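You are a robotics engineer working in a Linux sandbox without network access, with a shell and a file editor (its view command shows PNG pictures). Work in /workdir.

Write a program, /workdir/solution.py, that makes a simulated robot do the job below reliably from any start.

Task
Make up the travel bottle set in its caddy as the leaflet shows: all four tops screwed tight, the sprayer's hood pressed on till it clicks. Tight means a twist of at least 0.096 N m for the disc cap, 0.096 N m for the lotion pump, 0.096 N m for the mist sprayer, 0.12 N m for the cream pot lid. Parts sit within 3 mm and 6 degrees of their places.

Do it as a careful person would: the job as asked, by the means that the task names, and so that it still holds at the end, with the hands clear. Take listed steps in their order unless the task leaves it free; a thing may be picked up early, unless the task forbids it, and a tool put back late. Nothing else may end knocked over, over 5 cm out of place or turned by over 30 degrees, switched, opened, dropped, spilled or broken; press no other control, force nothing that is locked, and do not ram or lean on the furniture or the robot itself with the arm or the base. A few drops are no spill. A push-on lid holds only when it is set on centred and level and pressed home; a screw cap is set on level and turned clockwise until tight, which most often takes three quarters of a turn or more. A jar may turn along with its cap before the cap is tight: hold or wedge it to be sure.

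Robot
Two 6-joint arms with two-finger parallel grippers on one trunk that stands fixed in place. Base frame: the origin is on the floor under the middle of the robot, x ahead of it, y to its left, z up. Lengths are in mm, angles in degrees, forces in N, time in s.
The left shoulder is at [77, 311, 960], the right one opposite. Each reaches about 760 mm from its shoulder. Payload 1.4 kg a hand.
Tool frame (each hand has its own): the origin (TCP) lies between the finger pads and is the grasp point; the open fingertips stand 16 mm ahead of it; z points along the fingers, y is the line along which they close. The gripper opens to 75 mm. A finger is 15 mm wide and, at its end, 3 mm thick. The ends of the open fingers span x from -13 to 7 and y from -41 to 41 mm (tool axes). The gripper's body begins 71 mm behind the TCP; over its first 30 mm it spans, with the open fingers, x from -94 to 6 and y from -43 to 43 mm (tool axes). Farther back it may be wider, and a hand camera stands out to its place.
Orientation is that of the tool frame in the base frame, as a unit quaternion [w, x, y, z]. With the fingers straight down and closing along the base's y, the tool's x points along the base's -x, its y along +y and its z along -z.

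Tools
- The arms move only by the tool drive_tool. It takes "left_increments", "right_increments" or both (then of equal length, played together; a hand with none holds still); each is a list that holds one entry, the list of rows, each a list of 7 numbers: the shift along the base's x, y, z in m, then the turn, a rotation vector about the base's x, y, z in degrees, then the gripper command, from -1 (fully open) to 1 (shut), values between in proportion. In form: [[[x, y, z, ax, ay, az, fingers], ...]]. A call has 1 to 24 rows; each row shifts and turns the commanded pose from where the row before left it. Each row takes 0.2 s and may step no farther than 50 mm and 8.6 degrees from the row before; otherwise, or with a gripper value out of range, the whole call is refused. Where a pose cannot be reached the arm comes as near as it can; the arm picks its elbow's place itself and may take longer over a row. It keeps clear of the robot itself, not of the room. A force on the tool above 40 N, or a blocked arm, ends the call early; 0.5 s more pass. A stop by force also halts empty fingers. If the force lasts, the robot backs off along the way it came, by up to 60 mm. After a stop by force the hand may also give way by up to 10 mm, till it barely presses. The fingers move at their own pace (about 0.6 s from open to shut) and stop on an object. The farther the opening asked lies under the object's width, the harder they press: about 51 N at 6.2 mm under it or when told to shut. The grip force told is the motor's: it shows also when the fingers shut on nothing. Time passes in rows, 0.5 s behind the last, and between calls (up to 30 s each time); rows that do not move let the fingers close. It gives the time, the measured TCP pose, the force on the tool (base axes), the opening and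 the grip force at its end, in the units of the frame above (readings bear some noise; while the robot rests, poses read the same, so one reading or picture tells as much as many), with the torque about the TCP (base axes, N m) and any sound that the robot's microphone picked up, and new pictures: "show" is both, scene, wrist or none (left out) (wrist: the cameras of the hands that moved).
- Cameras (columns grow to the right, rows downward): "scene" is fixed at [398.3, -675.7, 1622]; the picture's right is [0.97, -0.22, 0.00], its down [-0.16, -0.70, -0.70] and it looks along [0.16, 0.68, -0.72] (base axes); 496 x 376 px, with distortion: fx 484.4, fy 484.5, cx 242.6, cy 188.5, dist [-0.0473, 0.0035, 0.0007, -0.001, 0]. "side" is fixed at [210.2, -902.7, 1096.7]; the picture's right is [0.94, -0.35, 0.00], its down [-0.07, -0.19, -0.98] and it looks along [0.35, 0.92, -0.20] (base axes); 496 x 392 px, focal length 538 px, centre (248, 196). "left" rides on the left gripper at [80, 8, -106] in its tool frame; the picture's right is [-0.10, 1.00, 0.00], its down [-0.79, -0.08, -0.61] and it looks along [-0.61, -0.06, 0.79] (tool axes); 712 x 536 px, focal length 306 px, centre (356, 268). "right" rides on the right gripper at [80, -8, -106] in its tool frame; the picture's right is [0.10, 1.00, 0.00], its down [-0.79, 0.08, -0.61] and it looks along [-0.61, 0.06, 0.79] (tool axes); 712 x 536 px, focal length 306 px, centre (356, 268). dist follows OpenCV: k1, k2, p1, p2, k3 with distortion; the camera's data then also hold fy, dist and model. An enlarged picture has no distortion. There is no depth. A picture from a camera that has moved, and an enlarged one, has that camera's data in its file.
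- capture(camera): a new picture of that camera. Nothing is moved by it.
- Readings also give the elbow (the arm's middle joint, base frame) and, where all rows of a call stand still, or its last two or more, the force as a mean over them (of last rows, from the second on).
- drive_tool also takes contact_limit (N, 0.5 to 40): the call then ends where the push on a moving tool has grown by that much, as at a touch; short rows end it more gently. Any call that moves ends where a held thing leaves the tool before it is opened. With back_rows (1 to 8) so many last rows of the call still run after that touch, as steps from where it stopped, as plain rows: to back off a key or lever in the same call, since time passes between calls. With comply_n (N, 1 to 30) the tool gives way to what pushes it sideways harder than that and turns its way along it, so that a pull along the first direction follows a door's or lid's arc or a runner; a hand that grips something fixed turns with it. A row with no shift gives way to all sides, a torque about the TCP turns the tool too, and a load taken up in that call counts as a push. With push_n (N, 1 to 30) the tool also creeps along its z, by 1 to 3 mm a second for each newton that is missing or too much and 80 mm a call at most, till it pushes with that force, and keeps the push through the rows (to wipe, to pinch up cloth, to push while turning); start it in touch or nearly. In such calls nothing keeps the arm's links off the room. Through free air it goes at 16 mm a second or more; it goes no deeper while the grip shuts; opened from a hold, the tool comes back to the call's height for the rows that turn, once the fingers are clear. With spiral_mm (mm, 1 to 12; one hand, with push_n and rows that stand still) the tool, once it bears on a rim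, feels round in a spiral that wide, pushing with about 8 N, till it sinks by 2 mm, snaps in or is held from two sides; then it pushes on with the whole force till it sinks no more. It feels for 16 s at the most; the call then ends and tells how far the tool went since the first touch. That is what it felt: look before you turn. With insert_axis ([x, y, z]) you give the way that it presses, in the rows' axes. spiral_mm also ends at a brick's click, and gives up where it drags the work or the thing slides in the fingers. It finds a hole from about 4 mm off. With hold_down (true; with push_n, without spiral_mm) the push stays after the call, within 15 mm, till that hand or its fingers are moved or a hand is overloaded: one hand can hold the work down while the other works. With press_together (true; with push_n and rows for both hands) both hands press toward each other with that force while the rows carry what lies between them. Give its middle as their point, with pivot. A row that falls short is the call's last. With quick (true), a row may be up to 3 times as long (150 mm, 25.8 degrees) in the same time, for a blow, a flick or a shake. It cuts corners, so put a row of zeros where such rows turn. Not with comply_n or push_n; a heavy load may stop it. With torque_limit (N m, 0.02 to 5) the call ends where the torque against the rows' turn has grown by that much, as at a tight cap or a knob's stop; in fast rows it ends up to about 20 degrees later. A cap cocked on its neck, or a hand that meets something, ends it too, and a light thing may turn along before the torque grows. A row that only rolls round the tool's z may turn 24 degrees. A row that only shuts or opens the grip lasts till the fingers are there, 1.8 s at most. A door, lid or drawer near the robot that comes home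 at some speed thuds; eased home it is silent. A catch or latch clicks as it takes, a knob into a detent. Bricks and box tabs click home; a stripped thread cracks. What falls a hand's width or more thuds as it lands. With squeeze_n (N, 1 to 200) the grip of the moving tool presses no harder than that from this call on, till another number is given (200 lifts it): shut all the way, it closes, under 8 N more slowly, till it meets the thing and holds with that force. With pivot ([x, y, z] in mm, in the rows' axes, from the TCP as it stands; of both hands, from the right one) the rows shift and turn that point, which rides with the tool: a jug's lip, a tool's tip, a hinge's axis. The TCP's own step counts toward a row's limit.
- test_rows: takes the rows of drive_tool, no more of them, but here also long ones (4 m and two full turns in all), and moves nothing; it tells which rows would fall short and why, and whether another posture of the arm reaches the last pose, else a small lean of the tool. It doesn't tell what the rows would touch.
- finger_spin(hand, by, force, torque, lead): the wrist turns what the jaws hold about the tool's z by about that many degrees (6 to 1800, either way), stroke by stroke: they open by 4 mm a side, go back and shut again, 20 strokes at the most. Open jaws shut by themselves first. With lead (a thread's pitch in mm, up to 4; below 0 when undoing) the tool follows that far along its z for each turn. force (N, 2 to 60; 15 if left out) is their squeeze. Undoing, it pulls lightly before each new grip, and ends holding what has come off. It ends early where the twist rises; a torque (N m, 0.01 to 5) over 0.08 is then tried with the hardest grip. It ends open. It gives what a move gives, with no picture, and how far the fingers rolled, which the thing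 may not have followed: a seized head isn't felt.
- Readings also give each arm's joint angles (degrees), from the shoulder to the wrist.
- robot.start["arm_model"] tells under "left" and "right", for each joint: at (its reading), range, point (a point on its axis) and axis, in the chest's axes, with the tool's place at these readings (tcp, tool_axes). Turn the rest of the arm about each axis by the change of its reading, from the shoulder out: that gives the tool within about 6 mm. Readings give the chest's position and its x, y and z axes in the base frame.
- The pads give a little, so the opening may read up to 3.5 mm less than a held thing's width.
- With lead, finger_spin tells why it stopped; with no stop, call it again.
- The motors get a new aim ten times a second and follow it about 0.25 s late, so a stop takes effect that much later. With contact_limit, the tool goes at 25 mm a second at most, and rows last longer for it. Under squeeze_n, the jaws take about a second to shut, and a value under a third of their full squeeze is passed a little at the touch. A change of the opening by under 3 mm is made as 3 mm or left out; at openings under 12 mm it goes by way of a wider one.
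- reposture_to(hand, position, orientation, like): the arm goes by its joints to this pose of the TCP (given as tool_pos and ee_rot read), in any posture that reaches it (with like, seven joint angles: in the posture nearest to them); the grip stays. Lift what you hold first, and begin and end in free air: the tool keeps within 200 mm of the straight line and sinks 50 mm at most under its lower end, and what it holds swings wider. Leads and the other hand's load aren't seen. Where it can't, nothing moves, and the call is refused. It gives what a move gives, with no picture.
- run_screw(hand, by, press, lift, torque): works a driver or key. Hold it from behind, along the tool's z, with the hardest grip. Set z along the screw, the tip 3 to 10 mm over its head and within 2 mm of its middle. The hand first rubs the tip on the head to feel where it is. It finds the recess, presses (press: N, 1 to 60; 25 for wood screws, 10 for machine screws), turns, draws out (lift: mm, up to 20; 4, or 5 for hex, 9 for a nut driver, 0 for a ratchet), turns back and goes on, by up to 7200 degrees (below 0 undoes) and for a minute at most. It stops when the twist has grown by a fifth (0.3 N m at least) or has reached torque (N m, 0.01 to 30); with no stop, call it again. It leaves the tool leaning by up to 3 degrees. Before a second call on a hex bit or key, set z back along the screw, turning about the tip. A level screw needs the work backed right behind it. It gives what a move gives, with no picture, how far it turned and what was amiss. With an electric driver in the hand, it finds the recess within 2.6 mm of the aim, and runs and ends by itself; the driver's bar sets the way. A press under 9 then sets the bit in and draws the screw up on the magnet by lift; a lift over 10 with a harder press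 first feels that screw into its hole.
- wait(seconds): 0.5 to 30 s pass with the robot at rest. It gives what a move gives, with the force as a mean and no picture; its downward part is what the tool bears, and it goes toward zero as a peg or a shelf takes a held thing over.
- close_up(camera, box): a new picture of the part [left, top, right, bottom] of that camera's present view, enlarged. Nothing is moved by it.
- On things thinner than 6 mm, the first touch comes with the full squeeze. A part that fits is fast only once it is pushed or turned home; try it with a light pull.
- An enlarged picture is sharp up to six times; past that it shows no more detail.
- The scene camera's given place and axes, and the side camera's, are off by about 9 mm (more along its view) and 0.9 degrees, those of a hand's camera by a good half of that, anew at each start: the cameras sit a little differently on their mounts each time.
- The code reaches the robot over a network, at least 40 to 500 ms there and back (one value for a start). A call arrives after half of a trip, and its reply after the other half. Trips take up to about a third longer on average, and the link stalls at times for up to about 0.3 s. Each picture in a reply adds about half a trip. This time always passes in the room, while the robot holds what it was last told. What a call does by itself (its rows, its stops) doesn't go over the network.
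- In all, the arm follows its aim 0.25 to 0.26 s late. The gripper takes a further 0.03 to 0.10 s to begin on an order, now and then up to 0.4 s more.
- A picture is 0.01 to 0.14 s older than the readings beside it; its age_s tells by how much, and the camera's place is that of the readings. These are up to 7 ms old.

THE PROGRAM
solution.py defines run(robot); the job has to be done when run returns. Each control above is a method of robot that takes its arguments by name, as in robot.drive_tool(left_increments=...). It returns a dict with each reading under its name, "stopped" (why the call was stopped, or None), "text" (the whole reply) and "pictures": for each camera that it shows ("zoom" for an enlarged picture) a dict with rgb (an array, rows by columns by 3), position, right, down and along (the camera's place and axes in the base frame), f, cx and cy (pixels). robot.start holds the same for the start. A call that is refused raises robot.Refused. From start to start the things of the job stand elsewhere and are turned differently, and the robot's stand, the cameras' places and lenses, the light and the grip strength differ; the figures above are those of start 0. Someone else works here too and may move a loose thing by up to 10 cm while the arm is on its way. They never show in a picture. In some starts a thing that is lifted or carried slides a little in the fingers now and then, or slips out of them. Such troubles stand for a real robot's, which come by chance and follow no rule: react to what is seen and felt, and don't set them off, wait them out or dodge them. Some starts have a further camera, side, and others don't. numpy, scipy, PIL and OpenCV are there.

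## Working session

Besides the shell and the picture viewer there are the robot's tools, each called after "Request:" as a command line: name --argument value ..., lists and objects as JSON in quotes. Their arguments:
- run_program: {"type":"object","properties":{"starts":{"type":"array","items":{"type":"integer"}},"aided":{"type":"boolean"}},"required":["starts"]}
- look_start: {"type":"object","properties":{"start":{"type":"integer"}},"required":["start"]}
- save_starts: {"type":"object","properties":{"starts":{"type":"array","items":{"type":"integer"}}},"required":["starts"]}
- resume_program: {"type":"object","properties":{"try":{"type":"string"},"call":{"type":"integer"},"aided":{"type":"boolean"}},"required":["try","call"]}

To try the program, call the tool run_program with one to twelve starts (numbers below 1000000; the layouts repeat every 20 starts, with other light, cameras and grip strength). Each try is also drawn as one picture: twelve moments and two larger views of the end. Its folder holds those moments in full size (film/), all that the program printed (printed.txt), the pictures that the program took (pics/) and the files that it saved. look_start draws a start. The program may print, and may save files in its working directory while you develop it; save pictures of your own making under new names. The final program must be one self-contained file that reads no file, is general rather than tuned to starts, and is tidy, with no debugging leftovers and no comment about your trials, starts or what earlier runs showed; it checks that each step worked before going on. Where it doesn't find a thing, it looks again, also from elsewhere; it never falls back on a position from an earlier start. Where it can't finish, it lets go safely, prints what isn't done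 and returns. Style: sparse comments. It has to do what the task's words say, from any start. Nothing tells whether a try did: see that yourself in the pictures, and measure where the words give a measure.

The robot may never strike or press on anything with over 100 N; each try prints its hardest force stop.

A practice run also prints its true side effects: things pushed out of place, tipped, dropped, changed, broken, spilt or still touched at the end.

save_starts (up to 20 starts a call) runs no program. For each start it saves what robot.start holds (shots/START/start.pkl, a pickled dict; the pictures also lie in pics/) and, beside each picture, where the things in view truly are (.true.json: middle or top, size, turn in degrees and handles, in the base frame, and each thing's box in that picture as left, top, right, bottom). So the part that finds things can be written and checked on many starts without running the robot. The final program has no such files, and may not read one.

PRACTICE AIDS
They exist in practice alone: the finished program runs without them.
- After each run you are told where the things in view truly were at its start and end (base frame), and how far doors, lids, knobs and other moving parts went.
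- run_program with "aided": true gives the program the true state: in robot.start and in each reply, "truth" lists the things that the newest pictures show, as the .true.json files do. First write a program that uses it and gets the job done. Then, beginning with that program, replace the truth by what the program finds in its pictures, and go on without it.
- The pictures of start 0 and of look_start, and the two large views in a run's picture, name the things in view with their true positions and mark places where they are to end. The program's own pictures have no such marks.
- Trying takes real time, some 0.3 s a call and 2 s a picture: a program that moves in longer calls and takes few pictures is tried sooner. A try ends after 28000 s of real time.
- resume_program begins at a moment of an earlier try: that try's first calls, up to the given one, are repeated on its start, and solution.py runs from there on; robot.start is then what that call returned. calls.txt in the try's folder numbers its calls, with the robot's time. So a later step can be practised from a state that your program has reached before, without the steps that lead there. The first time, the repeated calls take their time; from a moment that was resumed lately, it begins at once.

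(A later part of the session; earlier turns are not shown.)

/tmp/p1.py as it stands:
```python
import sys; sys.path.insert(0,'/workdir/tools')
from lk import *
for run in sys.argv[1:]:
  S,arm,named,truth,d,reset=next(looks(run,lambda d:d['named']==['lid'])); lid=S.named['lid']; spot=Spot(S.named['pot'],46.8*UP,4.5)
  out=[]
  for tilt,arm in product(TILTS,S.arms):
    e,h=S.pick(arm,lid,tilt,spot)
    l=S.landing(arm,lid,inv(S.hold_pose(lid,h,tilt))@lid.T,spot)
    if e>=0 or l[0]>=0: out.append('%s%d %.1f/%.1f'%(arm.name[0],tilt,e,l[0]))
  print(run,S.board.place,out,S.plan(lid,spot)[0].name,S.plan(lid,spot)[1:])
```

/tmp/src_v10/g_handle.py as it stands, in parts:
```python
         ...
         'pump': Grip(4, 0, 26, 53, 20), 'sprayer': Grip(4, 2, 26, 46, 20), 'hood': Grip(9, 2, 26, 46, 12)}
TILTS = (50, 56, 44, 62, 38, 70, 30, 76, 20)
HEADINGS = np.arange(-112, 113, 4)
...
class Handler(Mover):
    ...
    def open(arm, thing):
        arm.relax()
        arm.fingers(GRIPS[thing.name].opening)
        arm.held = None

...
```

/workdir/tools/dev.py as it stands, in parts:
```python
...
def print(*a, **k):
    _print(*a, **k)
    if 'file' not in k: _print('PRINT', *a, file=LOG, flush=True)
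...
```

```bash
cd /workdir && cat tools/sub.py && sed -i 's/^TILTS = (50, 56, 44, 62, 38, 70, 30, 76, 20)$/TILTS = (50, 56, 44, 62, 38, 70, 30, 76, 20, 53, 47)/' src/g_handle.py && grep -n "^TILTS" src/g_handle.py && cat tools/build.sh && tools/build.sh tools/dev.py tools/full.py && time python /tmp/p1.py 031_start96 026_start56 031_start88 031_start89 031_start90 031_start91 031_start92 031_start93 031_start94 031_start95 031_start97
```

```text
def sub(p,a,b):
    import glob
    p=glob.glob('/workdir/src/%s_*.py'%p)[0]
    s=open(p).read(); assert s.count(a)==1,(p,s.count(a),a); open(p,'w').write(s.replace(a,b))
def span(p,a,b,new):
    import glob
    p=glob.glob('/workdir/src/%s_*.py'%p)[0]
    s=open(p).read(); i=s.index(a); j=s.index(b,i); open(p,'w').write(s[:i]+new+s[j:])
16:TILTS = (50, 56, 44, 62, 38, 70, 30, 76, 20, 53, 47)
#!/bin/bash
# usage: build.sh [extra files...]  -> solution.py
cd /workdir; cat src/[a-h]_*.py "$@" > solution.py; python -c "import ast;ast.parse(open('solution.py').read())"
031_start96 [575.59  34.42 739.95] ['l50 7.4/0.0', 'r50 7.4/-1.0', 'l56 -1.0/8.0', 'r56 -1.0/8.4', 'l44 7.5/-1.0', 'r44 7.5/-1.0', 'l62 -1.0/8.1', 'r62 -1.0/8.6', 'l38 3.8/-1.0', 'r38 7.6/-1.0', 'l70 -1.0/8.2', 'r70 -1.0/8.7', 'r30 7.6/-1.0', 'r20 7.6/-1.0', 'l53 7.4/7.2', 'r53 7.4/7.7', 'l47 7.5/-1.0', 'r47 7.5/-1.0'] right (np.int64(0), 53)
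026_start56 [570.96  23.17 722.07] ['l50 7.4/3.4', 'r50 7.4/-1.0', 'l56 -1.0/8.0', 'r56 1.5/8.5', 'l44 7.5/-1.0', 'r44 7.5/-1.0', 'l62 -1.0/8.1', 'r62 -1.0/8.6', 'l38 4.0/-1.0', 'r38 7.5/-1.0', 'l70 -1.0/8.2', 'r70 -1.0/8.7', 'r30 7.6/-1.0', 'r20 7.6/-1.0', 'l53 -1.0/8.0', 'r53 7.4/8.4', 'l47 7.4/-1.0', 'r47 7.4/-1.0'] right (np.int64(0), 53)
031_start88 [582.23  23.57 766.91] ['l50 7.4/8.0', 'r50 7.4/8.6', 'l56 4.8/8.1', 'r56 -1.0/8.7', 'l44 7.5/2.1', 'r44 7.5/5.1', 'l62 -1.0/8.2', 'r62 -1.0/8.7', 'l38 7.5/-1.0', 'r38 7.5/-1.0', 'l70 -1.0/8.2', 'r30 7.6/-1.0', 'l76 -1.0/2.2', 'r20 7.6/-1.0', 'l53 7.4/8.1', 'r53 -1.0/8.6', 'l47 7.4/7.5', 'r47 7.4/8.4'] right (np.int64(0), 50)
031_start89 [559.99  39.45 732.91] ['l50 7.4/6.1', 'r50 7.4/3.0', 'l56 7.3/8.0', 'r56 5.8/8.5', 'l44 7.5/-1.0', 'r44 7.5/-1.0', 'l62 -1.0/8.1', 'r62 -1.0/8.6', 'l38 7.6/-1.0', 'r38 7.6/-1.0', 'l70 -1.0/8.2', 'r70 -1.0/8.7', 'r30 7.6/-1.0', 'r20 7.6/-1.0', 'l53 7.4/8.0', 'r53 7.4/8.4', 'l47 7.5/-1.0', 'r47 7.5/-1.0'] left (np.int64(0), 53)
031_start90 [583.16  31.48 752.24] ['l50 7.4/8.0', 'r50 7.4/8.4', 'l56 -1.0/8.1', 'r56 4.9/8.6', 'l44 7.5/-1.0', 'r44 7.5/-1.0', 'l62 -1.0/8.2', 'r62 -1.0/8.7', 'l38 7.6/-1.0', 'r38 7.6/-1.0', 'l70 -1.0/8.3', 'r70 -1.0/8.7', 'r30 7.6/-1.0', 'r20 7.6/-1.0', 'l53 7.4/8.1', 'r53 7.4/8.5', 'l47 7.5/4.8', 'r47 7.5/0.7'] left (np.int64(-8), 50)
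031_start91 [561.38  23.5  749.42] ['l50 7.4/6.7', 'r50 7.4/8.4', 'l56 -1.0/8.0', 'r56 -1.0/8.6', 'l44 7.5/-1.0', 'r44 7.5/-1.0', 'l62 -1.0/8.2', 'r62 -1.0/8.7', 'l38 7.5/-1.0', 'r38 7.5/-1.0', 'l70 -1.0/8.2', 'r70 -1.0/8.7', 'r30 7.6/-1.0', 'r20 7.6/-1.0', 'l53 7.4/8.0', 'r53 2.0/8.5', 'l47 7.4/-1.0', 'r47 7.4/0.8'] right (np.int64(0), 50)
031_start92 [574.25  28.22 752.85] ['l50 7.4/8.0', 'r50 7.4/8.5', 'l56 -1.0/8.1', 'r56 -1.0/8.6', 'l44 7.5/-1.0', 'r44 7.5/-1.0', 'l62 -1.0/8.2', 'r62 -1.0/8.7', 'l38 7.5/-1.0', 'r38 7.5/-1.0', 'l70 -1.0/8.2', 'r70 -1.0/8.7', 'r30 7.6/-1.0', 'r20 7.6/-1.0', 'l53 7.4/8.1', 'r53 7.4/8.6', 'l47 7.5/5.6', 'r47 7.5/8.3'] right (np.int64(0), 50)
031_start93 [561.53  28.43 728.67] ['l50 7.4/8.0', 'r50 7.4/8.5', 'l56 0.5/8.2', 'r56 -1.0/8.6', 'l44 7.5/6.4', 'r44 7.5/1.0', 'l62 -1.0/8.2', 'r62 -1.0/8.7', 'l38 7.6/-1.0', 'r38 7.6/-1.0', 'l70 -1.0/8.2', 'r70 -1.0/8.7', 'r30 7.6/-1.0', 'l76 -1.0/8.3', 'r20 7.6/-1.0', 'l53 7.4/8.1', 'r53 7.4/8.6', 'l47 7.5/8.0', 'r47 7.5/8.4'] left (np.int64(0), 50)
031_start94 [570.52  31.08 773.33] ['l50 7.4/8.1', 'r50 7.4/8.4', 'l56 -1.0/8.2', 'r56 -1.0/8.6', 'l44 7.5/6.5', 'r44 7.5/-1.0', 'l62 -1.0/8.2', 'r62 -1.0/8.7', 'l38 7.5/-1.0', 'r38 7.5/-1.0', 'l70 -1.0/7.4', 'r70 -1.0/8.7', 'r30 7.6/-1.0', 'r20 7.6/-1.0', 'l53 5.7/8.1', 'r53 5.0/8.6', 'l47 7.4/8.0', 'r47 7.4/4.0'] left (np.int64(0), 50)
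031_start95 [582.86  33.04 746.69] ['l50 7.4/3.8', 'r50 7.4/8.4', 'l56 -1.0/8.0', 'r56 -1.0/8.6', 'l44 7.5/-1.0', 'r44 7.5/-1.0', 'l62 -1.0/8.1', 'r62 -1.0/8.7', 'l38 5.2/-1.0', 'r38 7.5/-1.0', 'l70 -1.0/8.2', 'r70 -1.0/8.7', 'r30 7.6/-1.0', 'r20 7.6/-1.0', 'l53 7.4/8.0', 'r53 7.4/8.5', 'l47 7.4/-1.0', 'r47 7.4/-1.0'] right (np.int64(0), 50)
031_start97 [595.64  12.8  742.99] ['l50 7.4/7.9', 'r50 7.4/8.4', 'l56 -1.0/8.0', 'r56 2.4/8.6', 'l44 7.5/-1.0', 'r44 7.5/-1.0', 'l62 -1.0/8.1', 'r62 -1.0/8.7', 'l38 7.5/-1.0', 'r38 7.5/-1.0', 'l70 -1.0/8.2', 'r70 -1.0/8.7', 'r30 7.6/-1.0', 'r20 7.6/-1.0', 'l53 7.4/8.0', 'r53 7.4/8.5', 'l47 7.5/0.4', 'r47 7.5/3.3'] left (np.int64(-8), 50)
real	2m14.053s
user	2m13.633s
sys	0m0.533s
```

```bash
cd /workdir && (timeout 560 python tools/dry.py many 0 5 .2 .07 .02 2>&1 | cut -c1-200 | tail -30) ; ls runs/031_start96 | head -30; ls runs | tail -5
```

```text
021_start0 0 ok {'calls': 796, 'rows': 4359, 'looks': 152, 'minclear': np.float64(3.0), 'minroom': np.float64(4.3)} plans 14 caddy -1 54s
021_start1 1 ok {'calls': 829, 'rows': 4510, 'looks': 145, 'minclear': np.float64(2.6), 'minroom': np.float64(3.2)} plans 12 caddy -3 41s
021_start2 2 ok {'calls': 793, 'rows': 4290, 'looks': 133, 'minclear': np.float64(2.3), 'minroom': np.float64(3.4)} plans 11 caddy -2 50s
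021_start5 3 ok {'calls': 748, 'rows': 3945, 'looks': 123, 'minclear': np.float64(3.2), 'minroom': np.float64(3.9)} plans 10 caddy -2 46s
021_start6 4 ok {'calls': 812, 'rows': 4444, 'looks': 145, 'minclear': np.float64(3.2), 'minroom': np.float64(3.0)} plans 12 caddy -3 48s
calls.pkl
calls.txt
film
film.png
log.txt
looks.pkl
ov
pics
printed.txt
solution.py
state_blue.pkl
state_disc.pkl
state_disc_on.pkl
state_green.pkl
state_hood.pkl
state_hood_on.pkl
state_lid.pkl
state_lid_on.pkl
state_orange.pkl
state_pot.pkl
state_pump.pkl
state_pump_on.pkl
state_sprayer.pkl
state_sprayer_on.pkl
031_start93
031_start94
031_start95
031_start96
031_start97
```

```bash
cd /workdir && ls runs/031_start96/film && python -c "
from PIL import Image
print(Image.open('runs/031_start96/film.png').size)"
```

```text
00_0s.png
01_80s.png
02_138s.png
03_223s.png
04_310s.png
05_476s.png
06_653s.png
07_945s.png
08_1104s.png
09_1360s.png
10_1590s.png
11_1943s.png
(1280, 1000)
```

View /workdir/runs/031_start96/film.png

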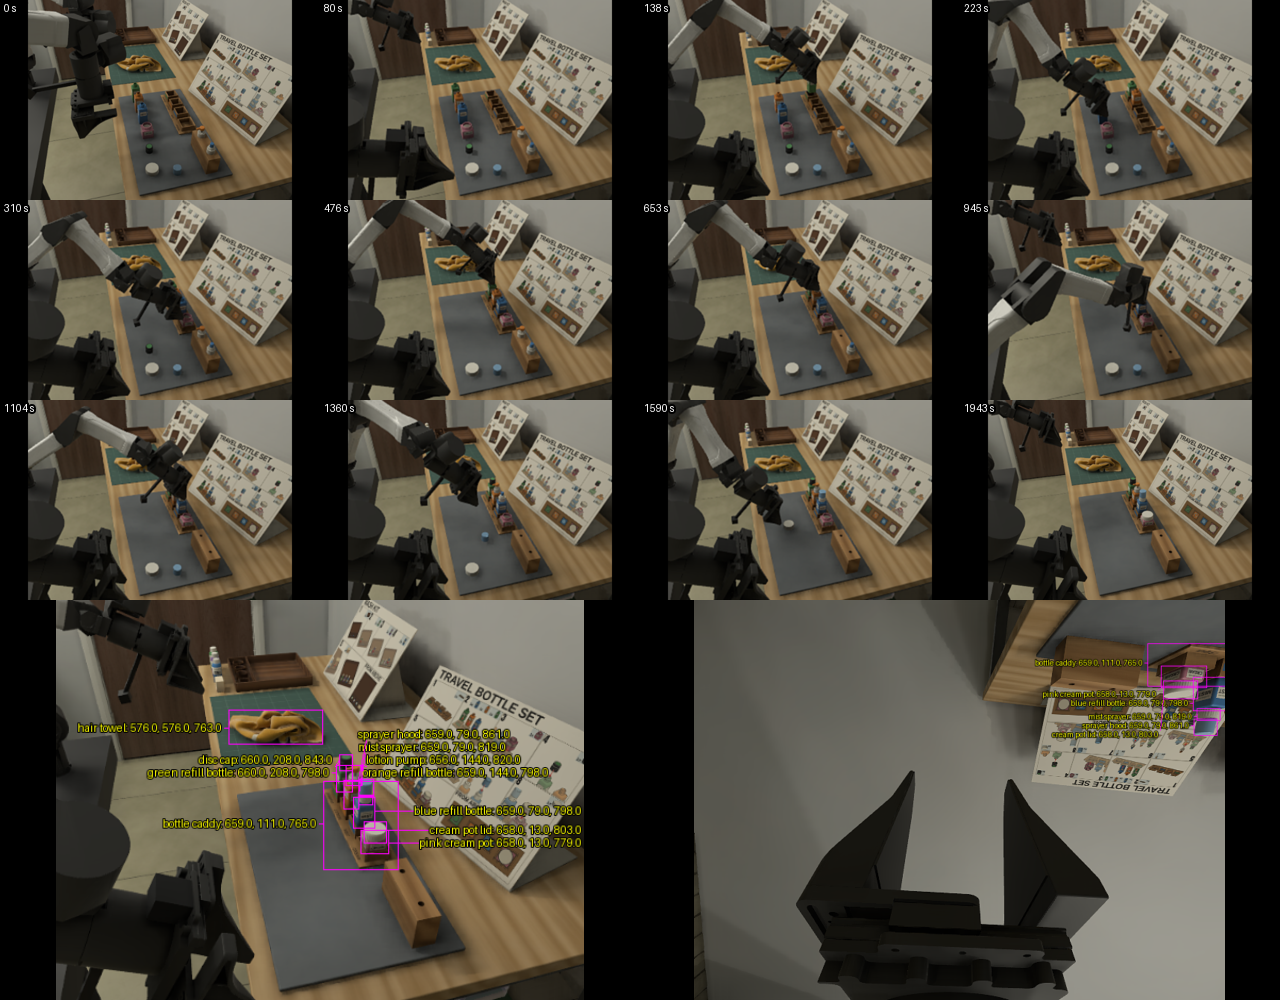

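Request:
run_program --starts '[116,136,109,100,102,103,104,107,112,119]' --aided true

```text
start 116: the program ran to its end; ended at 1766 s after 1037 calls; force stops 0; side effects: none; picture: runs/032_start116/film.png
truly, at the start (base frame, mm): green refill bottle middle [500.0, 235.0, 792.0], turned -90.0 degrees; orange refill bottle middle [500.0, 160.0, 792.0], turned -90.0 degrees; blue refill bottle middle [500.0, 85.0, 792.0], turned -90.0 degrees; pink cream pot middle [500.0, 5.0, 773.0], turned -90.0 degrees; disc cap middle [490.0, -75.0, 760.0], turned -90.0 degrees; lotion pump middle [656.0, -110.0, 803.0], turned -90.0 degrees; mist sprayer middle [660.0, -185.0, 802.0], turned -90.0 degrees; sprayer hood middle [555.0, -185.0, 761.0], turned 180.0 degrees; cream pot lid middle [480.0, -160.0, 756.0], turned -90.0 degrees; hair towel middle [576.0, 576.0, 763.0], its own corners [[556.0, 567.0, 745.0], [682.0, 479.0, 748.0], [667.0, 660.0, 745.0], [465.0, 712.0, 745.0]], 33% lying open
truly, at the end (base frame, mm): green refill bottle middle [656.0, 207.0, 798.0], turned -92.0 degrees; orange refill bottle middle [654.0, 143.0, 798.0], turned -92.0 degrees; blue refill bottle middle [652.0, 78.0, 798.0], turned -92.0 degrees; pink cream pot middle [650.0, 12.0, 779.0], turned -91.0 degrees; disc cap middle [656.0, 207.0, 843.0], turned -57.0 degrees; lotion pump middle [650.0, 143.0, 820.0], turned -90.0 degrees; mist sprayer middle [652.0, 78.0, 819.0], turned -40.0 degrees; sprayer hood middle [704.0, -2.0, 761.0], turned 179.0 degrees; cream pot lid middle [480.0, -160.0, 756.0], turned -90.0 degrees; hair towel middle [576.0, 576.0, 763.0], its own corners [[556.0, 567.0, 745.0], [682.0, 479.0, 748.0], [667.0, 660.0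, 745.0], [465.0, 712.0, 745.0]], 33% lying open; bottle caddy middle [652.0, 110.0, 765.0], turned -92.0 degrees
Stopped: the hood is not where it was.
Not done: hood, lid.

start 136: the program ran to its end; ended at 1774 s after 1110 calls; force stops 0; side effects: none; picture: runs/032_start136/film.png
truly, at the start (base frame, mm): green refill bottle middle [500.0, 235.0, 792.0], turned -90.0 degrees; orange refill bottle middle [500.0, 160.0, 792.0], turned -90.0 degrees; blue refill bottle middle [500.0, 85.0, 792.0], turned -90.0 degrees; pink cream pot middle [500.0, 5.0, 773.0], turned -90.0 degrees; disc cap middle [490.0, -75.0, 760.0], turned -90.0 degrees; lotion pump middle [656.0, -110.0, 803.0], turned -90.0 degrees; mist sprayer middle [660.0, -185.0, 802.0], turned -90.0 degrees; sprayer hood middle [555.0, -185.0, 761.0], turned 180.0 degrees; cream pot lid middle [480.0, -160.0, 756.0], turned -90.0 degrees; grey work board middle [575.0, 25.0, 777.0], turned -90.0 degrees; bottle caddy middle [655.0, 110.0, 765.0], turned -90.0 degrees
truly, at the end (base frame, mm): green refill bottle middle [659.0, 208.0, 798.0], turned -91.0 degrees; orange refill bottle middle [658.0, 144.0, 798.0], turned -91.0 degrees; blue refill bottle middle [657.0, 79.0, 798.0], turned -92.0 degrees; pink cream pot middle [655.0, 13.0, 779.0], turned -93.0 degrees; disc cap middle [659.0, 208.0, 843.0], turned -61.0 degrees; lotion pump middle [654.0, 144.0, 820.0], turned -90.0 degrees; mist sprayer middle [657.0, 79.0, 819.0], turned -54.0 degrees; sprayer hood middle [657.0, 79.0, 861.0], turned 162.0 degrees; cream pot lid middle [655.0, 13.0, 803.0], turned -96.0 degrees; hair towel middle [576.0, 576.0, 763.0], its own corners [[556.0, 567.0,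 745.0], [682.0, 479.0, 748.0], [667.0, 660.0, 745.0], [465.0, 712.0, 745.0]], 33% lying open
The set is made up.

start 109: the program ran to its end; ended at 1744 s after 1030 calls; force stops 0; side effects: none; picture: runs/032_start109/film.png
truly, at the start (base frame, mm): green refill bottle middle [500.0, 235.0, 792.0], turned -90.0 degrees; orange refill bottle middle [500.0, 160.0, 792.0], turned -90.0 degrees; blue refill bottle middle [500.0, 85.0, 792.0], turned -90.0 degrees; pink cream pot middle [500.0, 5.0, 773.0], turned -90.0 degrees; disc cap middle [490.0, -75.0, 760.0], turned -90.0 degrees; lotion pump middle [656.0, -110.0, 803.0], turned -90.0 degrees; mist sprayer middle [660.0, -185.0, 802.0], turned -90.0 degrees; sprayer hood middle [555.0, -185.0, 761.0], turned 180.0 degrees; cream pot lid middle [480.0, -160.0, 756.0], turned -90.0 degrees; hair towel middle [576.0, 576.0, 763.0], its own corners [[556.0, 567.0, 745.0], [682.0, 479.0, 748.0], [667.0, 660.0, 745.0], [465.0, 712.0, 745.0]], 33% lying open
truly, at the end (base frame, mm): green refill bottle middle [658.0, 207.0, 798.0], turned -91.0 degrees; orange refill bottle middle [656.0, 143.0, 798.0], turned -93.0 degrees; blue refill bottle middle [655.0, 79.0, 798.0], turned -92.0 degrees; pink cream pot middle [653.0, 13.0, 779.0], turned -94.0 degrees; disc cap middle [658.0, 207.0, 843.0], turned -69.0 degrees; lotion pump middle [653.0, 143.0, 820.0], turned -92.0 degrees; mist sprayer middle [655.0, 79.0, 819.0], turned -40.0 degrees; sprayer hood middle [655.0, 79.0, 861.0], turned -175.0 degrees; cream pot lid middle [653.0, 13.0, 803.0], turned -93.0 degrees; hair towel middle [576.0, 576.0, 763.0], its own corners [[556.0, 567.0, 745.0], [682.0, 479.0, 748.0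], [667.0, 660.0, 745.0], [465.0, 712.0, 745.0]], 33% lying open; bottle caddy middle [655.0, 111.0, 765.0], turned -91.0 degrees
The set is made up.

start 100: the program ran to its end; ended at 2035 s after 1049 calls; force stops 0; side effects: none; picture: runs/032_start100/film.png
truly, at the start (base frame, mm): green refill bottle middle [500.0, 235.0, 792.0], turned -90.0 degrees; orange refill bottle middle [500.0, 160.0, 792.0], turned -90.0 degrees; blue refill bottle middle [500.0, 85.0, 792.0], turned -90.0 degrees; pink cream pot middle [500.0, 5.0, 773.0], turned -90.0 degrees; disc cap middle [490.0, -75.0, 760.0], turned -90.0 degrees; lotion pump middle [656.0, -110.0, 803.0], turned -90.0 degrees; mist sprayer middle [660.0, -185.0, 802.0], turned -90.0 degrees; sprayer hood middle [555.0, -185.0, 761.0], turned 180.0 degrees; cream pot lid middle [480.0, -160.0, 756.0], turned -90.0 degrees; bottle caddy middle [655.0, 110.0, 765.0], turned -90.0 degrees; grey work board middle [575.0, 25.0, 777.0], turned -90.0 degrees
truly, at the end (base frame, mm): green refill bottle middle [657.0, 209.0, 798.0], turned -94.0 degrees; orange refill bottle middle [655.0, 145.0, 798.0], turned -94.0 degrees; blue refill bottle middle [653.0, 81.0, 798.0], turned -92.0 degrees; pink cream pot middle [651.0, 15.0, 779.0], turned -94.0 degrees; disc cap middle [657.0, 209.0, 843.0], turned -49.0 degrees; lotion pump middle [652.0, 145.0, 820.0], turned -94.0 degrees; mist sprayer middle [653.0, 81.0, 819.0], turned -53.0 degrees; sprayer hood middle [653.0, 81.0, 861.0], turned -118.0 degrees; cream pot lid middle [651.0, 15.0, 803.0], turned -93.0 degrees; hair towel middle [576.0, 576.0, 763.0], its own corners [[556.0, 567.0, 745.0], [682.0, 479.0,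 748.0], [667.0, 660.0, 745.0], [465.0, 712.0, 745.0]], 33% lying open
The set is made up.

start 102: the program ran to its end; ended at 1728 s after 1054 calls; force stops 0; side effects: none; picture: runs/032_start102/film.png
truly, at the start (base frame, mm): green refill bottle middle [500.0, 235.0, 792.0], turned -90.0 degrees; orange refill bottle middle [500.0, 160.0, 792.0], turned -90.0 degrees; blue refill bottle middle [500.0, 85.0, 792.0], turned -90.0 degrees; pink cream pot middle [500.0, 5.0, 773.0], turned -90.0 degrees; disc cap middle [490.0, -75.0, 760.0], turned -90.0 degrees; lotion pump middle [656.0, -110.0, 803.0], turned -90.0 degrees; mist sprayer middle [660.0, -185.0, 802.0], turned -90.0 degrees; sprayer hood middle [555.0, -185.0, 761.0], turned 180.0 degrees; cream pot lid middle [480.0, -160.0, 756.0], turned -90.0 degrees; bottle caddy middle [655.0, 110.0, 765.0], turned -90.0 degrees; grey work board middle [575.0, 25.0, 777.0], turned -90.0 degrees
truly, at the end (base frame, mm): green refill bottle middle [655.0, 209.0, 798.0], turned -96.0 degrees; orange refill bottle middle [651.0, 146.0, 798.0], turned -96.0 degrees; blue refill bottle middle [647.0, 82.0, 798.0], turned -93.0 degrees; pink cream pot middle [643.0, 16.0, 779.0], turned -96.0 degrees; disc cap middle [655.0, 209.0, 843.0], turned -52.0 degrees; lotion pump middle [648.0, 146.0, 820.0], turned -95.0 degrees; mist sprayer middle [647.0, 82.0, 819.0], turned -50.0 degrees; sprayer hood middle [647.0, 82.0, 861.0], turned -116.0 degrees; cream pot lid middle [643.0, 16.0, 803.0], turned -87.0 degrees; hair towel middle [576.0, 576.0, 763.0], its own corners [[556.0, 567.0, 745.0], [682.0, 479.0, 748.0], [667.0, 660.0, 745.0], [465.0, 712.0, 745.0]], 33%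 lying open; bottle caddy middle [649.0, 114.0, 765.0], turned -94.0 degrees
The set is made up.

start 103: the program ran to its end; ended at 1899 s after 1051 calls; force stops 0; side effects: none; picture: runs/032_start103/film.png
truly, at the start (base frame, mm): green refill bottle middle [500.0, 235.0, 792.0], turned -90.0 degrees; orange refill bottle middle [500.0, 160.0, 792.0], turned -90.0 degrees; blue refill bottle middle [500.0, 85.0, 792.0], turned -90.0 degrees; pink cream pot middle [500.0, 5.0, 773.0], turned -90.0 degrees; disc cap middle [490.0, -75.0, 760.0], turned -90.0 degrees; lotion pump middle [656.0, -110.0, 803.0], turned -90.0 degrees; mist sprayer middle [660.0, -185.0, 802.0], turned -90.0 degrees; sprayer hood middle [555.0, -185.0, 761.0], turned 180.0 degrees; cream pot lid middle [480.0, -160.0, 756.0], turned -90.0 degrees; grey work board middle [575.0, 25.0, 777.0], turned -90.0 degrees; bottle caddy middle [655.0, 110.0, 765.0], turned -90.0 degrees
truly, at the end (base frame, mm): green refill bottle middle [656.0, 208.0, 798.0], turned -94.0 degrees; orange refill bottle middle [653.0, 144.0, 798.0], turned -95.0 degrees; blue refill bottle middle [652.0, 80.0, 798.0], turned -92.0 degrees; pink cream pot middle [649.0, 14.0, 779.0], turned -94.0 degrees; disc cap middle [656.0, 208.0, 843.0], turned -58.0 degrees; lotion pump middle [650.0, 144.0, 820.0], turned -94.0 degrees; mist sprayer middle [652.0, 80.0, 819.0], turned -35.0 degrees; sprayer hood middle [652.0, 80.0, 861.0], turned -132.0 degrees; cream pot lid middle [649.0, 14.0, 803.0], turned -65.0 degrees; hair towel middle [576.0, 576.0, 763.0], its own corners [[556.0, 567.0, 745.0], [682.0, 479.0, 748.0], [667.0, 660.0, 745.0], [465.0, 712.0, 745.0]],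 33% lying open; bottle caddy middle [652.0, 112.0, 765.0], turned -92.0 degrees
The set is made up.

start 104: the program ran to its end; ended at 1912 s after 984 calls; force stops 0; side effects: none; picture: runs/032_start104/film.png
truly, at the start (base frame, mm): green refill bottle middle [500.0, 235.0, 792.0], turned -90.0 degrees; orange refill bottle middle [500.0, 160.0, 792.0], turned -90.0 degrees; blue refill bottle middle [500.0, 85.0, 792.0], turned -90.0 degrees; pink cream pot middle [500.0, 5.0, 773.0], turned -90.0 degrees; disc cap middle [490.0, -75.0, 760.0], turned -90.0 degrees; lotion pump middle [656.0, -110.0, 803.0], turned -90.0 degrees; mist sprayer middle [660.0, -185.0, 802.0], turned -90.0 degrees; sprayer hood middle [555.0, -185.0, 761.0], turned 180.0 degrees; cream pot lid middle [480.0, -160.0, 756.0], turned -90.0 degrees; grey work board middle [575.0, 25.0, 777.0], turned -90.0 degrees; bottle caddy middle [655.0, 110.0, 765.0], turned -90.0 degrees
truly, at the end (base frame, mm): green refill bottle middle [657.0, 208.0, 798.0], turned -92.0 degrees; orange refill bottle middle [655.0, 144.0, 798.0], turned -95.0 degrees; blue refill bottle middle [653.0, 79.0, 798.0], turned -92.0 degrees; pink cream pot middle [650.0, 14.0, 779.0], turned -94.0 degrees; disc cap middle [657.0, 208.0, 843.0], turned -49.0 degrees; lotion pump middle [651.0, 144.0, 820.0], turned -94.0 degrees; mist sprayer middle [653.0, 79.0, 819.0], turned -58.0 degrees; sprayer hood middle [653.0, 79.0, 861.0], turned -131.0 degrees; cream pot lid middle [650.0, 14.0, 803.0], turned -102.0 degrees; hair towel middle [576.0, 576.0, 763.0], its own corners [[556.0, 567.0, 745.0], [682.0, 479.0, 748.0], [667.0, 660.0, 745.0], [465.0, 712.0, 745.0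]], 33% lying open
The set is made up.

start 107: the program ran to its end; ended at 1791 s after 1092 calls; force stops 0; side effects: none; picture: runs/032_start107/film.png
truly, at the start (base frame, mm): green refill bottle middle [500.0, 235.0, 792.0], turned -90.0 degrees; orange refill bottle middle [500.0, 160.0, 792.0], turned -90.0 degrees; blue refill bottle middle [500.0, 85.0, 792.0], turned -90.0 degrees; pink cream pot middle [500.0, 5.0, 773.0], turned -90.0 degrees; disc cap middle [490.0, -75.0, 760.0], turned -90.0 degrees; lotion pump middle [656.0, -110.0, 803.0], turned -90.0 degrees; mist sprayer middle [660.0, -185.0, 802.0], turned -90.0 degrees; sprayer hood middle [555.0, -185.0, 761.0], turned 180.0 degrees; cream pot lid middle [480.0, -160.0, 756.0], turned -90.0 degrees; grey work board middle [575.0, 25.0, 777.0], turned -90.0 degrees; bottle caddy middle [655.0, 110.0, 765.0], turned -90.0 degrees
truly, at the end (base frame, mm): green refill bottle middle [655.0, 208.0, 798.0], turned -92.0 degrees; orange refill bottle middle [653.0, 143.0, 798.0], turned -94.0 degrees; blue refill bottle middle [652.0, 79.0, 798.0], turned -92.0 degrees; pink cream pot middle [650.0, 14.0, 779.0], turned -94.0 degrees; disc cap middle [655.0, 208.0, 843.0], turned -57.0 degrees; lotion pump middle [650.0, 144.0, 820.0], turned -92.0 degrees; mist sprayer middle [652.0, 79.0, 819.0], turned -31.0 degrees; sprayer hood middle [652.0, 79.0, 861.0], turned -180.0 degrees; cream pot lid middle [650.0, 14.0, 803.0], turned -61.0 degrees; hair towel middle [576.0, 576.0, 763.0], its own corners [[556.0, 567.0, 745.0], [682.0, 479.0, 748.0], [667.0, 660.0, 745.0], [465.0, 712.0, 745.0]], 33% lying open
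The set is made up.

start 112: the program ran to its end; ended at 1783 s after 1006 calls; force stops 0; side effects: none; picture: runs/032_start112/film.png
truly, at the start (base frame, mm): green refill bottle middle [500.0, 235.0, 792.0], turned -90.0 degrees; orange refill bottle middle [500.0, 160.0, 792.0], turned -90.0 degrees; blue refill bottle middle [500.0, 85.0, 792.0], turned -90.0 degrees; pink cream pot middle [500.0, 5.0, 773.0], turned -90.0 degrees; disc cap middle [490.0, -75.0, 760.0], turned -90.0 degrees; lotion pump middle [656.0, -110.0, 803.0], turned -90.0 degrees; mist sprayer middle [660.0, -185.0, 802.0], turned -90.0 degrees; sprayer hood middle [555.0, -185.0, 761.0], turned 180.0 degrees; cream pot lid middle [480.0, -160.0, 756.0], turned -90.0 degrees; grey work board middle [575.0, 25.0, 777.0], turned -90.0 degrees; bottle caddy middle [655.0, 110.0, 765.0], turned -90.0 degrees
truly, at the end (base frame, mm): green refill bottle middle [658.0, 208.0, 798.0], turned -94.0 degrees; orange refill bottle middle [655.0, 144.0, 798.0], turned -95.0 degrees; blue refill bottle middle [653.0, 80.0, 798.0], turned -93.0 degrees; pink cream pot middle [649.0, 14.0, 779.0], turned -95.0 degrees; disc cap middle [658.0, 208.0, 843.0], turned -58.0 degrees; lotion pump middle [651.0, 144.0, 820.0], turned -97.0 degrees; mist sprayer middle [653.0, 80.0, 819.0], turned -59.0 degrees; sprayer hood middle [653.0, 80.0, 861.0], turned -174.0 degrees; cream pot lid middle [649.0, 14.0, 803.0], turned -50.0 degrees; hair towel middle [576.0, 576.0, 763.0], its own corners [[556.0, 567.0, 745.0], [682.0, 479.0, 748.0], [667.0, 660.0, 745.0], [465.0, 712.0, 745.0]], 33% lying open
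The set is made up.

start 119: the program ran to its end; ended at 1980 s after 1085 calls; force stops 0; side effects: none; picture: runs/032_start119/film.png
truly, at the start (base frame, mm): green refill bottle middle [500.0, 235.0, 792.0], turned -90.0 degrees; orange refill bottle middle [500.0, 160.0, 792.0], turned -90.0 degrees; blue refill bottle middle [500.0, 85.0, 792.0], turned -90.0 degrees; pink cream pot middle [500.0, 5.0, 773.0], turned -90.0 degrees; disc cap middle [490.0, -75.0, 760.0], turned -90.0 degrees; lotion pump middle [656.0, -110.0, 803.0], turned -90.0 degrees; mist sprayer middle [660.0, -185.0, 802.0], turned -90.0 degrees; sprayer hood middle [555.0, -185.0, 761.0], turned 180.0 degrees; cream pot lid middle [480.0, -160.0, 756.0], turned -90.0 degrees; grey work board middle [575.0, 25.0, 777.0], turned -90.0 degrees; bottle caddy middle [655.0, 110.0, 765.0], turned -90.0 degrees
truly, at the end (base frame, mm): green refill bottle middle [657.0, 207.0, 798.0], turned -92.0 degrees; orange refill bottle middle [654.0, 143.0, 798.0], turned -92.0 degrees; blue refill bottle middle [652.0, 79.0, 798.0], turned -94.0 degrees; pink cream pot middle [650.0, 13.0, 779.0], turned -94.0 degrees; disc cap middle [657.0, 207.0, 843.0], turned -53.0 degrees; lotion pump middle [651.0, 143.0, 820.0], turned -92.0 degrees; mist sprayer middle [652.0, 79.0, 819.0], turned -43.0 degrees; sprayer hood middle [652.0, 79.0, 861.0], turned 176.0 degrees; cream pot lid middle [650.0, 13.0, 803.0], turned -94.0 degrees; hair towel middle [576.0, 576.0, 763.0], its own corners [[556.0, 567.0, 745.0], [682.0, 479.0, 748.0], [667.0, 660.0, 745.0], [465.0, 712.0, 745.0]], 33% lying open; bottle caddy middle [653.0, 111.0, 765.0], turned -92.0 degrees
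The set is made up.
```

```bash
cd /workdir; n=$(grep -n "PLAN hood" runs/032_start116/log.txt | head -1 | cut -d: -f1); tail -n +$((n-2)) runs/032_start116/log.txt | cut -c1-210 | head -110
```

```text
TIGHT sprayer 1 688.5 height 76.8 caddy [637.84  91.29 758.84] -3.2427932401683757
STATE sprayer call 807
PLAN hood right (np.int64(0), 50) board [-60.  25.   0.]
#812 t=1281 look right innov [-0.33  1.24  0.04 -0.09 -0.06  0.15] all 0.92 board:0.96/57 hood:0.97/153[ 0.8  0.6  0.  -0.  -0.  -0. ] 0.9s
      hood est-true [ 1.   0.5 -0.3] lean 0.0/0 yaw 1/180.0 [748.0, 773.0]
#814 t=1284 look right innov [ 0.06 -0.4  -0.16  0.07  0.07  0.03] all 0.91 board:1.00/44 hood:0.87/94[-0.2 -0.1 -0.   0.   0.   0. ] 1.0s
      hood est-true [ 0.9  0.4 -0.3] lean 0.0/0 yaw 1/180.0 [748.0, 773.0]
      closed hood 25.4 [ 0.82 -0.25  0.56 -0.09 -0.18 -0.03]
#819 t=1291 look right innov [ 0.15 -0.41 -0.04 -0.03 -0.03 -0.05] all 0.91 board:1.00/49 hood:0.89/75[ 0.3 -0.5  0.8 -0.  -0.  -0.1] 1.1s
      hood est-true [ 0.2  0.6 -0.1] lean 0.6/1 yaw 1/180.0 [759.0, 785.0]
      hold hood 0.7 0 match 0.89 -> 0.91 0 [-0.09 -0.08  1.01 -0.05 -0.01 -0.01]
      hold hood 6 0 match 0.89 -> 0.87 -0.15 [-0.15 -0.09  1.03 -0.23 -0.08 -0.02]
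      taken hood [-0.09 -0.08  1.01 -0.05 -0.01 -0.01]
#821 t=1296 look right innov [ 0.5  -0.33 -0.51 -0.16  0.07 -0.03] all 0.93 board:1.00/46 hood:0.91/75[ 0.5 -0.4 -0.6 -0.2  0.  -0. ] 1.2s
      hood est-true [-0.9  0.6  0.5] lean 0.1/1 yaw -0/170.0 [760.0, 785.0]
#824 t=1299 look right innov [ 0.06 -0.36 -0.09  0.01  0.   -0.04] all 0.94 board:0.93/54 hood:0.93/75[ 0.  -0.4 -0.1 -0.  -0.  -0. ] 1.0s
      hood est-true [-0.1  1.1 -0. ] lean 0.1/1 yaw 0/170.0 [753.0, 779.0]
      sink 0.3 aim -0.9 [ 0.53  0.26  0.    0.14 -0.29 -0.06] 0
      sink -0.1 aim -4.9 [ 1.39  1.29 -0.    0.19 -0.44 -0.  ] 0
      sink -0.2 aim -0.1 [ 0.77  1.34 -0.    0.34 -0.31 -0.11] 2
      sink -0.6 aim -0.2 [ 0.35  1.12 -0.    0.52 -0.48 -0.02] 3.5
   landed hood 1.3 0
#839 t=1318 look right innov [ 0.6  -0.03 -0.46 -0.08  0.1   0.07] all 0.94 board:0.98/92 hood:0.97/136[ 1.7  0.3  0.   0.   0.  -0. ] 0.9s
      hood est-true [ 0.5  1.  -0.3] lean 0.0/0 yaw -0/170.0 [748.0, 773.0]
PLAN hood left (np.int64(0), 50) sprayer [ 0.   0.  18.4]
#845 t=1335 look left innov [ 0.5   0.55  0.18 -0.04  0.05  0.07] all 0.88 board:0.84/94 hood:0.97/152[-0.1 -0.3  0.   0.  -0.  -0. ] 1.3s
      hood est-true [ 0.5  0.6 -0.3] lean 0.0/0 yaw -0/170.0 [748.0, 773.0]
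#847 t=1338 look left innov [0.16 0.43 0.39 0.07 0.02 0.01] all 0.91 board:0.84/50 hood:0.89/94[-0.4 -0.4 -0.   0.  -0.  -0. ] 2.0s
      hood est-true [ 0.   0.2 -0.3] lean 0.0/0 yaw -0/170.0 [748.0, 773.0]
      closed hood 25.1 [ 0.03 -0.3   0.05 -0.13 -0.04 -0.1 ]
#852 t=1345 look left innov [ 0.05  0.13 -0.34 -0.07  0.05  0.02] all 0.88 board:0.93/45 hood:0.92/73[ 0.1  0.1  0.3 -0.1  0.   0. ] 1.0s
      hood est-true [-0.   0.3 -0.5] lean 0.3/1 yaw -0/170.0 [759.0, 785.0]
      hold hood 0.7 0 match 0.92 -> 0.95 0 [ 0.19  0.09  0.63  0.03 -0.07  0.01]
      hold hood 6 0 match 0.92 -> 0.93 -0.15 [ 0.19  0.17  0.78  0.12 -0.98  0.1 ]
      taken hood [ 0.19  0.09  0.63  0.03 -0.07  0.01]
  #853 drive_tool stopped: stopped in row 11 (left hand): the held thing left the tool; the commanded pose is now the measured one {'heard': 'thud', 'stopped in row 11 (left hand)': 'the held thing left the too
TROUBLE ['hood'] the left arm was stopped: stopped in row 11 (left hand): the held thing left the tool; the commanded pose is now the measured one
DROPPED hood
#859 t=1358 look left innov [ 0.48 -0.39  0.34 -0.02 -0.01 -0.07] all 0.82 board:1.00/191 5.6s
#861 t=1363 look left innov [-0.23  1.44  0.22  0.08  0.01  0.29] all 0.81 board:0.99/120 pot:0.57/263 1.0s
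#863 t=1366 look left innov [-0.37 -0.85 -0.37 -0.16  0.06 -0.12] all 0.80 board:1.00/84 1.2s
#866 t=1375 look right innov [ 0.27 -0.05  0.25 -0.12  0.05 -0.13] all 0.86 board:1.00/180 3.5s
#868 t=1380 look right innov [-0.25 -0.8  -0.26  0.03  0.05 -0.08] all 0.89 board:1.00/113 0.8s
#870 t=1382 look right innov [-0.49  1.44 -0.43  0.02  0.01  0.15] all 0.89 board:1.00/77 0.8s
   review caddy 0.37/5.6 0.76/3258 block 0.79/6.2 0.90/1064 green -0.05/4.6 0.94/536 orange -0.15/4.6 0.87/445 blue -0.24/4.2 0.94/445 pot 0.36/4.9 0.71/1148 disc 0.27/5.0 0.93/560 lid 0.86/5.8 0.91/855 sprayer
   search hood 4.45 [475. -11.   0.]
   review caddy 0.37/5.6 0.76/3256 block 0.79/6.2 0.90/1064 green -0.05/4.6 0.95/536 orange -0.15/4.6 0.86/443 blue -0.25/4.3 0.94/446 pot 0.36/4.9 0.71/1150 disc 0.27/5.0 0.92/560 lid 0.86/5.8 0.90/855 hood 0.
PLAN hood left (np.int64(0), 50) sprayer [ 0.   0.  18.4]
#875 t=1403 look left innov [ 0.01  0.15  0.08  0.06  0.14 -0.07] all 0.84 board:0.98/124 hood:0.49/153[0. 0. 0. 0. 0. 0.] 1.7s
      hood est-true [ 0.2  2.  -0.3] lean 0.0/90 yaw -2/141.0 [743.0, 779.0]
#877 t=1407 look left innov [ 0.47  0.19 -0.04 -0.01  0.03  0.04] all 0.84 board:0.94/62 hood:0.37/94[0. 0. 0. 0. 0. 0.] 1.7s
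      hood est-true [ 0.2  2.  -0.3] lean 0.0/90 yaw -2/141.0 [743.0, 779.0]
      share hood 0.81 0.33 match 0.37
TROUBLE ['hood'] the hood is not where it was
#883 t=1418 look left innov [ 0.01  1.01 -1.17 -0.15 -0.18 -0.03] all 0.75 board:1.00/194 disc:0.55/40 hood:0.55/157 5.5s
#885 t=1423 look left innov [-0.49 -0.89  0.26  0.12  0.13  0.05] all 0.77 board:0.99/121 pot:0.52/186 hood:0.31/156 0.9s
#887 t=1426 look left innov [-0.1  -0.36  0.23  0.02 -0.07  0.01] all 0.80 board:1.00/88 hood:0.52/155 1.3s
#890 t=1435 look right innov [ 0.24  0.86  0.91 -0.07  0.01 -0.04] all 0.83 board:1.00/195 hood:0.55/156 2.9s
#892 t=1440 look right innov [-0.66 -0.53 -0.83  0.02 -0.06  0.05] all 0.86 board:1.00/125 hood:0.45/155 1.2s
#894 t=1443 look right innov [-0.04 -0.43 -0.35 -0.01  0.03  0.07] all 0.86 board:1.00/90 hood:0.35/155 0.9s
   review caddy 0.32/5.6 0.76/3276 block 0.80/5.5 0.93/918 green -0.03/4.5 0.94/489 orange -0.11/3.9 0.89/391 blue -0.27/5.3 0.93/552 pot 0.38/5.4 0.70/1283 disc 0.28/4.4 0.92/455 lid 0.85/5.6 0.90/841 hood 0.7
   review caddy 0.32/5.6 0.76/3275 block 0.80/5.5 0.93/920 green -0.03/4.5 0.94/488 orange -0.11/4.0 0.89/393 blue -0.27/5.3 0.93/551 pot 0.38/5.4 0.70/1285 disc 0.29/4.4 0.91/454 lid 0.85/5.6 0.90/841 hood 0.7
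PLAN hood left (np.int64(0), 50) sprayer [ 0.   0.  18.4]
#899 t=1463 look left innov [1.42 0.95 0.36 0.12 0.19 0.03] all 0.82 board:0.98/124 hood:0.47/153[0. 0. 0. 0. 0. 0.] 1.4s
      hood est-true [-0.9  2.9 -0.3] lean 0.0/90 yaw -2/141.0 [743.0, 779.0]
#901 t=1466 look left innov [-0.37 -0.72 -0.17 -0.03 -0.03 -0.07] all 0.81 board:0.98/63 hood:0.24/94[0. 0. 0. 0. 0. 0.] 2.0s
      hood est-true [-0.9  2.9 -0.3] lean 0.0/90 yaw -2/141.0 [743.0, 779.0]
      share hood 0.81 0.30 match 0.24
TROUBLE ['hood'] the hood is not where it was
#907 t=1478 look left innov [-0.04 -0.06  0.28  0.06 -0.12  0.02] all 0.75 board:1.00/194 orange:0.00/10 hood:0.36/157 5.1s
#909 t=1483 look left innov [-0.2   1.16  0.08  0.09  0.17  0.21] all 0.78 board:0.99/127 hood:0.38/156 1.0s
#911 t=1486 look left innov [-0.51 -0.35 -0.38 -0.21 -0.03 -0.18] all 0.79 board:1.00/88 hood:0.45/155 0.8s
#914 t=1495 look right innov [ 0.88  0.18  0.6  -0.12  0.12 -0.02] all 0.82 board:0.99/193 hood:0.47/156 2.9s
#916 t=1499 look right innov [-0.6  -0.21  0.03  0.02 -0.01  0.04] all 0.85 board:0.99/126 hood:0.47/155 0.9s
#918 t=1502 look right innov [-0.54  0.56 -0.01  0.17 -0.13  0.1 ] all 0.87 board:1.00/90 hood:0.37/155 1.0s
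   review caddy 0.33/5.7 0.75/3273 block 0.80/5.5 0.91/918 green -0.05/4.7 0.94/490 orange -0.13/3.9 0.89/369 blue -0.26/5.2 0.93/539 pot 0.37/5.3 0.74/1239 disc 0.30/4.7 0.90/464 lid 0.86/5.7 0.90/851 hood 0.7
   review caddy 0.33/5.7 0.75/3275 block 0.80/5.5 0.91/916 green -0.05/4.7 0.93/489 orange -0.13/3.9 0.88/372 blue -0.26/5.2 0.93/540 pot 0.37/5.3 0.74/1244 disc 0.30/4.7 0.90/467 lid 0.86/5.7 0.90/853 hood 0.7
PLAN hood left (np.int64(0), 50) sprayer [ 0.   0.  18.4]
#923 t=1522 look left innov [ 0.36  0.57  0.08  0.04  0.13 -0.14] all 0.82 board:0.98/118 hood:0.46/153[0. 0. 0. 0. 0. 0.] 3.5s
      hood est-true [-0.8  2.9 -0.3] lean 0.0/90 yaw -2/141.0 [743.0, 779.0]
#925 t=1527 look left innov [-0.32 -0.67 -0.11 -0.02  0.   -0.  ] all 0.85 board:0.97/62 hood:0.39/94[0. 0. 0. 0. 0. 0.] 1.4s
      hood est-true [-0.8  2.9 -0.3] lean 0.0/90 yaw -2/141.0 [743.0, 779.0]
      share hood 0.81 0.34 match 0.39
TROUBLE ['hood'] the hood is not where it was
#931 t=1538 look left innov [-0.3   1.   -1.68 -0.14 -0.19 -0.07] all 0.73 board:1.00/195 disc:0.50/40 hood:0.36/157 6.7s
#933 t=1546 look left innov [-0.1  -0.55  1.14  0.14  0.19  0.25] all 0.80 board:1.00/127 hood:0.37/156 2.9s
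#935 t=1551 look left innov [-0.25 -0.4  -0.03 -0.04 -0.01 -0.14] all 0.80 board:1.00/90 hood:0.50/155 0.8s
#938 t=1560 look right innov [ 0.31  0.21  0.25 -0.01  0.07 -0.02] all 0.81 board:0.98/195 hood:0.37/156 6.3s
#940 t=1568 look right innov [-0.23 -0.78 -0.19  0.04 -0.03  0.01] all 0.83 board:0.98/126 hood:0.37/155 2.9s
#942 t=1573 look right innov [-0.17  0.09 -0.41  0.03 -0.03 -0.03] all 0.87 board:1.00/90 hood:0.35/155 0.9s
   review caddy 0.33/5.6 0.75/3265 block 0.80/5.5 0.92/918 green -0.04/4.6 0.93/490 orange -0.10/3.8 0.88/381 blue -0.26/5.2 0.94/545 pot 0.37/5.3 0.74/1202 disc 0.27/4.5 0.89/459 lid 0.86/5.7 0.90/855 hood 0.7
   review caddy 0.33/5.6 0.75/3263 block 0.80/5.5 0.92/918 green -0.04/4.5 0.93/489 orange -0.10/3.9 0.88/391 blue -0.27/5.2 0.93/547 pot 0.37/5.3 0.75/1204 disc 0.27/4.4 0.89/454 lid 0.86/5.7 0.90/855 hood 0.7
PLAN hood left (np.int64(0), 50) sprayer [ 0.   0.  18.4]
#947 t=1592 look left innov [-1.2  -0.16  0.57  0.01  0.01 -0.32] all 0.82 board:0.97/122 hood:0.42/153[0. 0. 0. 0. 0. 0.] 2.8s
      hood est-true [ 0.1  2.2 -0.3] lean 0.0/90 yaw -2/141.0 [743.0, 779.0]
#949 t=1597 look left innov [ 0.83  0.06  0.24 -0.06  0.03  0.08] all 0.81 board:0.90/62 hood:0.29/94[0. 0. 0. 0. 0. 0.] 1.5s
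      hood est-true [ 0.1  2.2 -0.3] lean 0.0/90 yaw -2/141.0 [743.0, 779.0]
TROUBLE ['hood'] the fingers did not close on the hood
#959 t=1615 look left innov [ 0.21  0.07 -0.45 -0.07 -0.01 -0.11] all 0.74 board:1.00/196 disc:0.60/42 hood:0.31/157 6.3s
#961 t=1623 look left innov [ 0.13  0.61  0.66 -0.04 -0.02  0.23] all 0.79 board:1.00/126 hood:0.37/156 3.0s
#963 t=1628 look left innov [-1.22 -1.   -0.03 -0.01 -0.01 -0.14] all 0.77 board:1.00/88 hood:0.45/155 0.9s
#966 t=1637 look right innov [-0.1   0.09  0.05 -0.02 -0.09  0.04] all 0.80 board:0.99/194 hood:0.41/155 6.6s
#968 t=1645 look right innov [-0.31 -0.31 -0.29  0.06  0.06 -0.07] all 0.84 board:0.98/129 hood:0.37/155 2.9s
#970 t=1650 look right innov [ 0.   -0.03 -0.4   0.1  -0.03  0.09] all 0.86 board:0.99/89 hood:0.36/155 1.0s
   review caddy 0.33/5.7 0.75/3292 block 0.80/5.4 0.92/913 green -0.04/4.6 0.95/476 orange -0.11/4.0 0.90/399 blue -0.27/5.3 0.93/552 pot 0.38/5.3 0.70/1242 disc 0.30/4.4 0.91/418 lid 0.86/5.8 0.91/857 hood 0.7
   review caddy 0.33/5.7 0.75/3290 block 0.80/5.4 0.92/912 green -0.03/4.5 0.95/474 orange -0.11/4.1 0.90/399 blue -0.27/5.3 0.93/550 pot 0.38/5.3 0.70/1245 disc 0.30/4.4 0.90/413 lid 0.86/5.8 0.91/857 hood 0.7
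PLAN hood left (np.int64(0), 50) sprayer [ 0.   0.  18.4]
#975 t=1670 look left innov [-0.02 -0.18  0.79 -0.04 -0.03 -0.04] all 0.83 board:0.97/120 hood:0.48/153[0. 0. 0. 0. 0. 0.] 3.3s
      hood est-true [ 0.8  1.4 -0.3] lean 0.0/90 yaw -2/155.0 [743.0, 779.0]
#977 t=1675 look left innov [ 0.56 -0.43 -0.25  0.02  0.11 -0.01] all 0.84 board:0.97/61 hood:0.50/94[-0.5  1.   0.  -0.   0.   0. ] 1.6s
```

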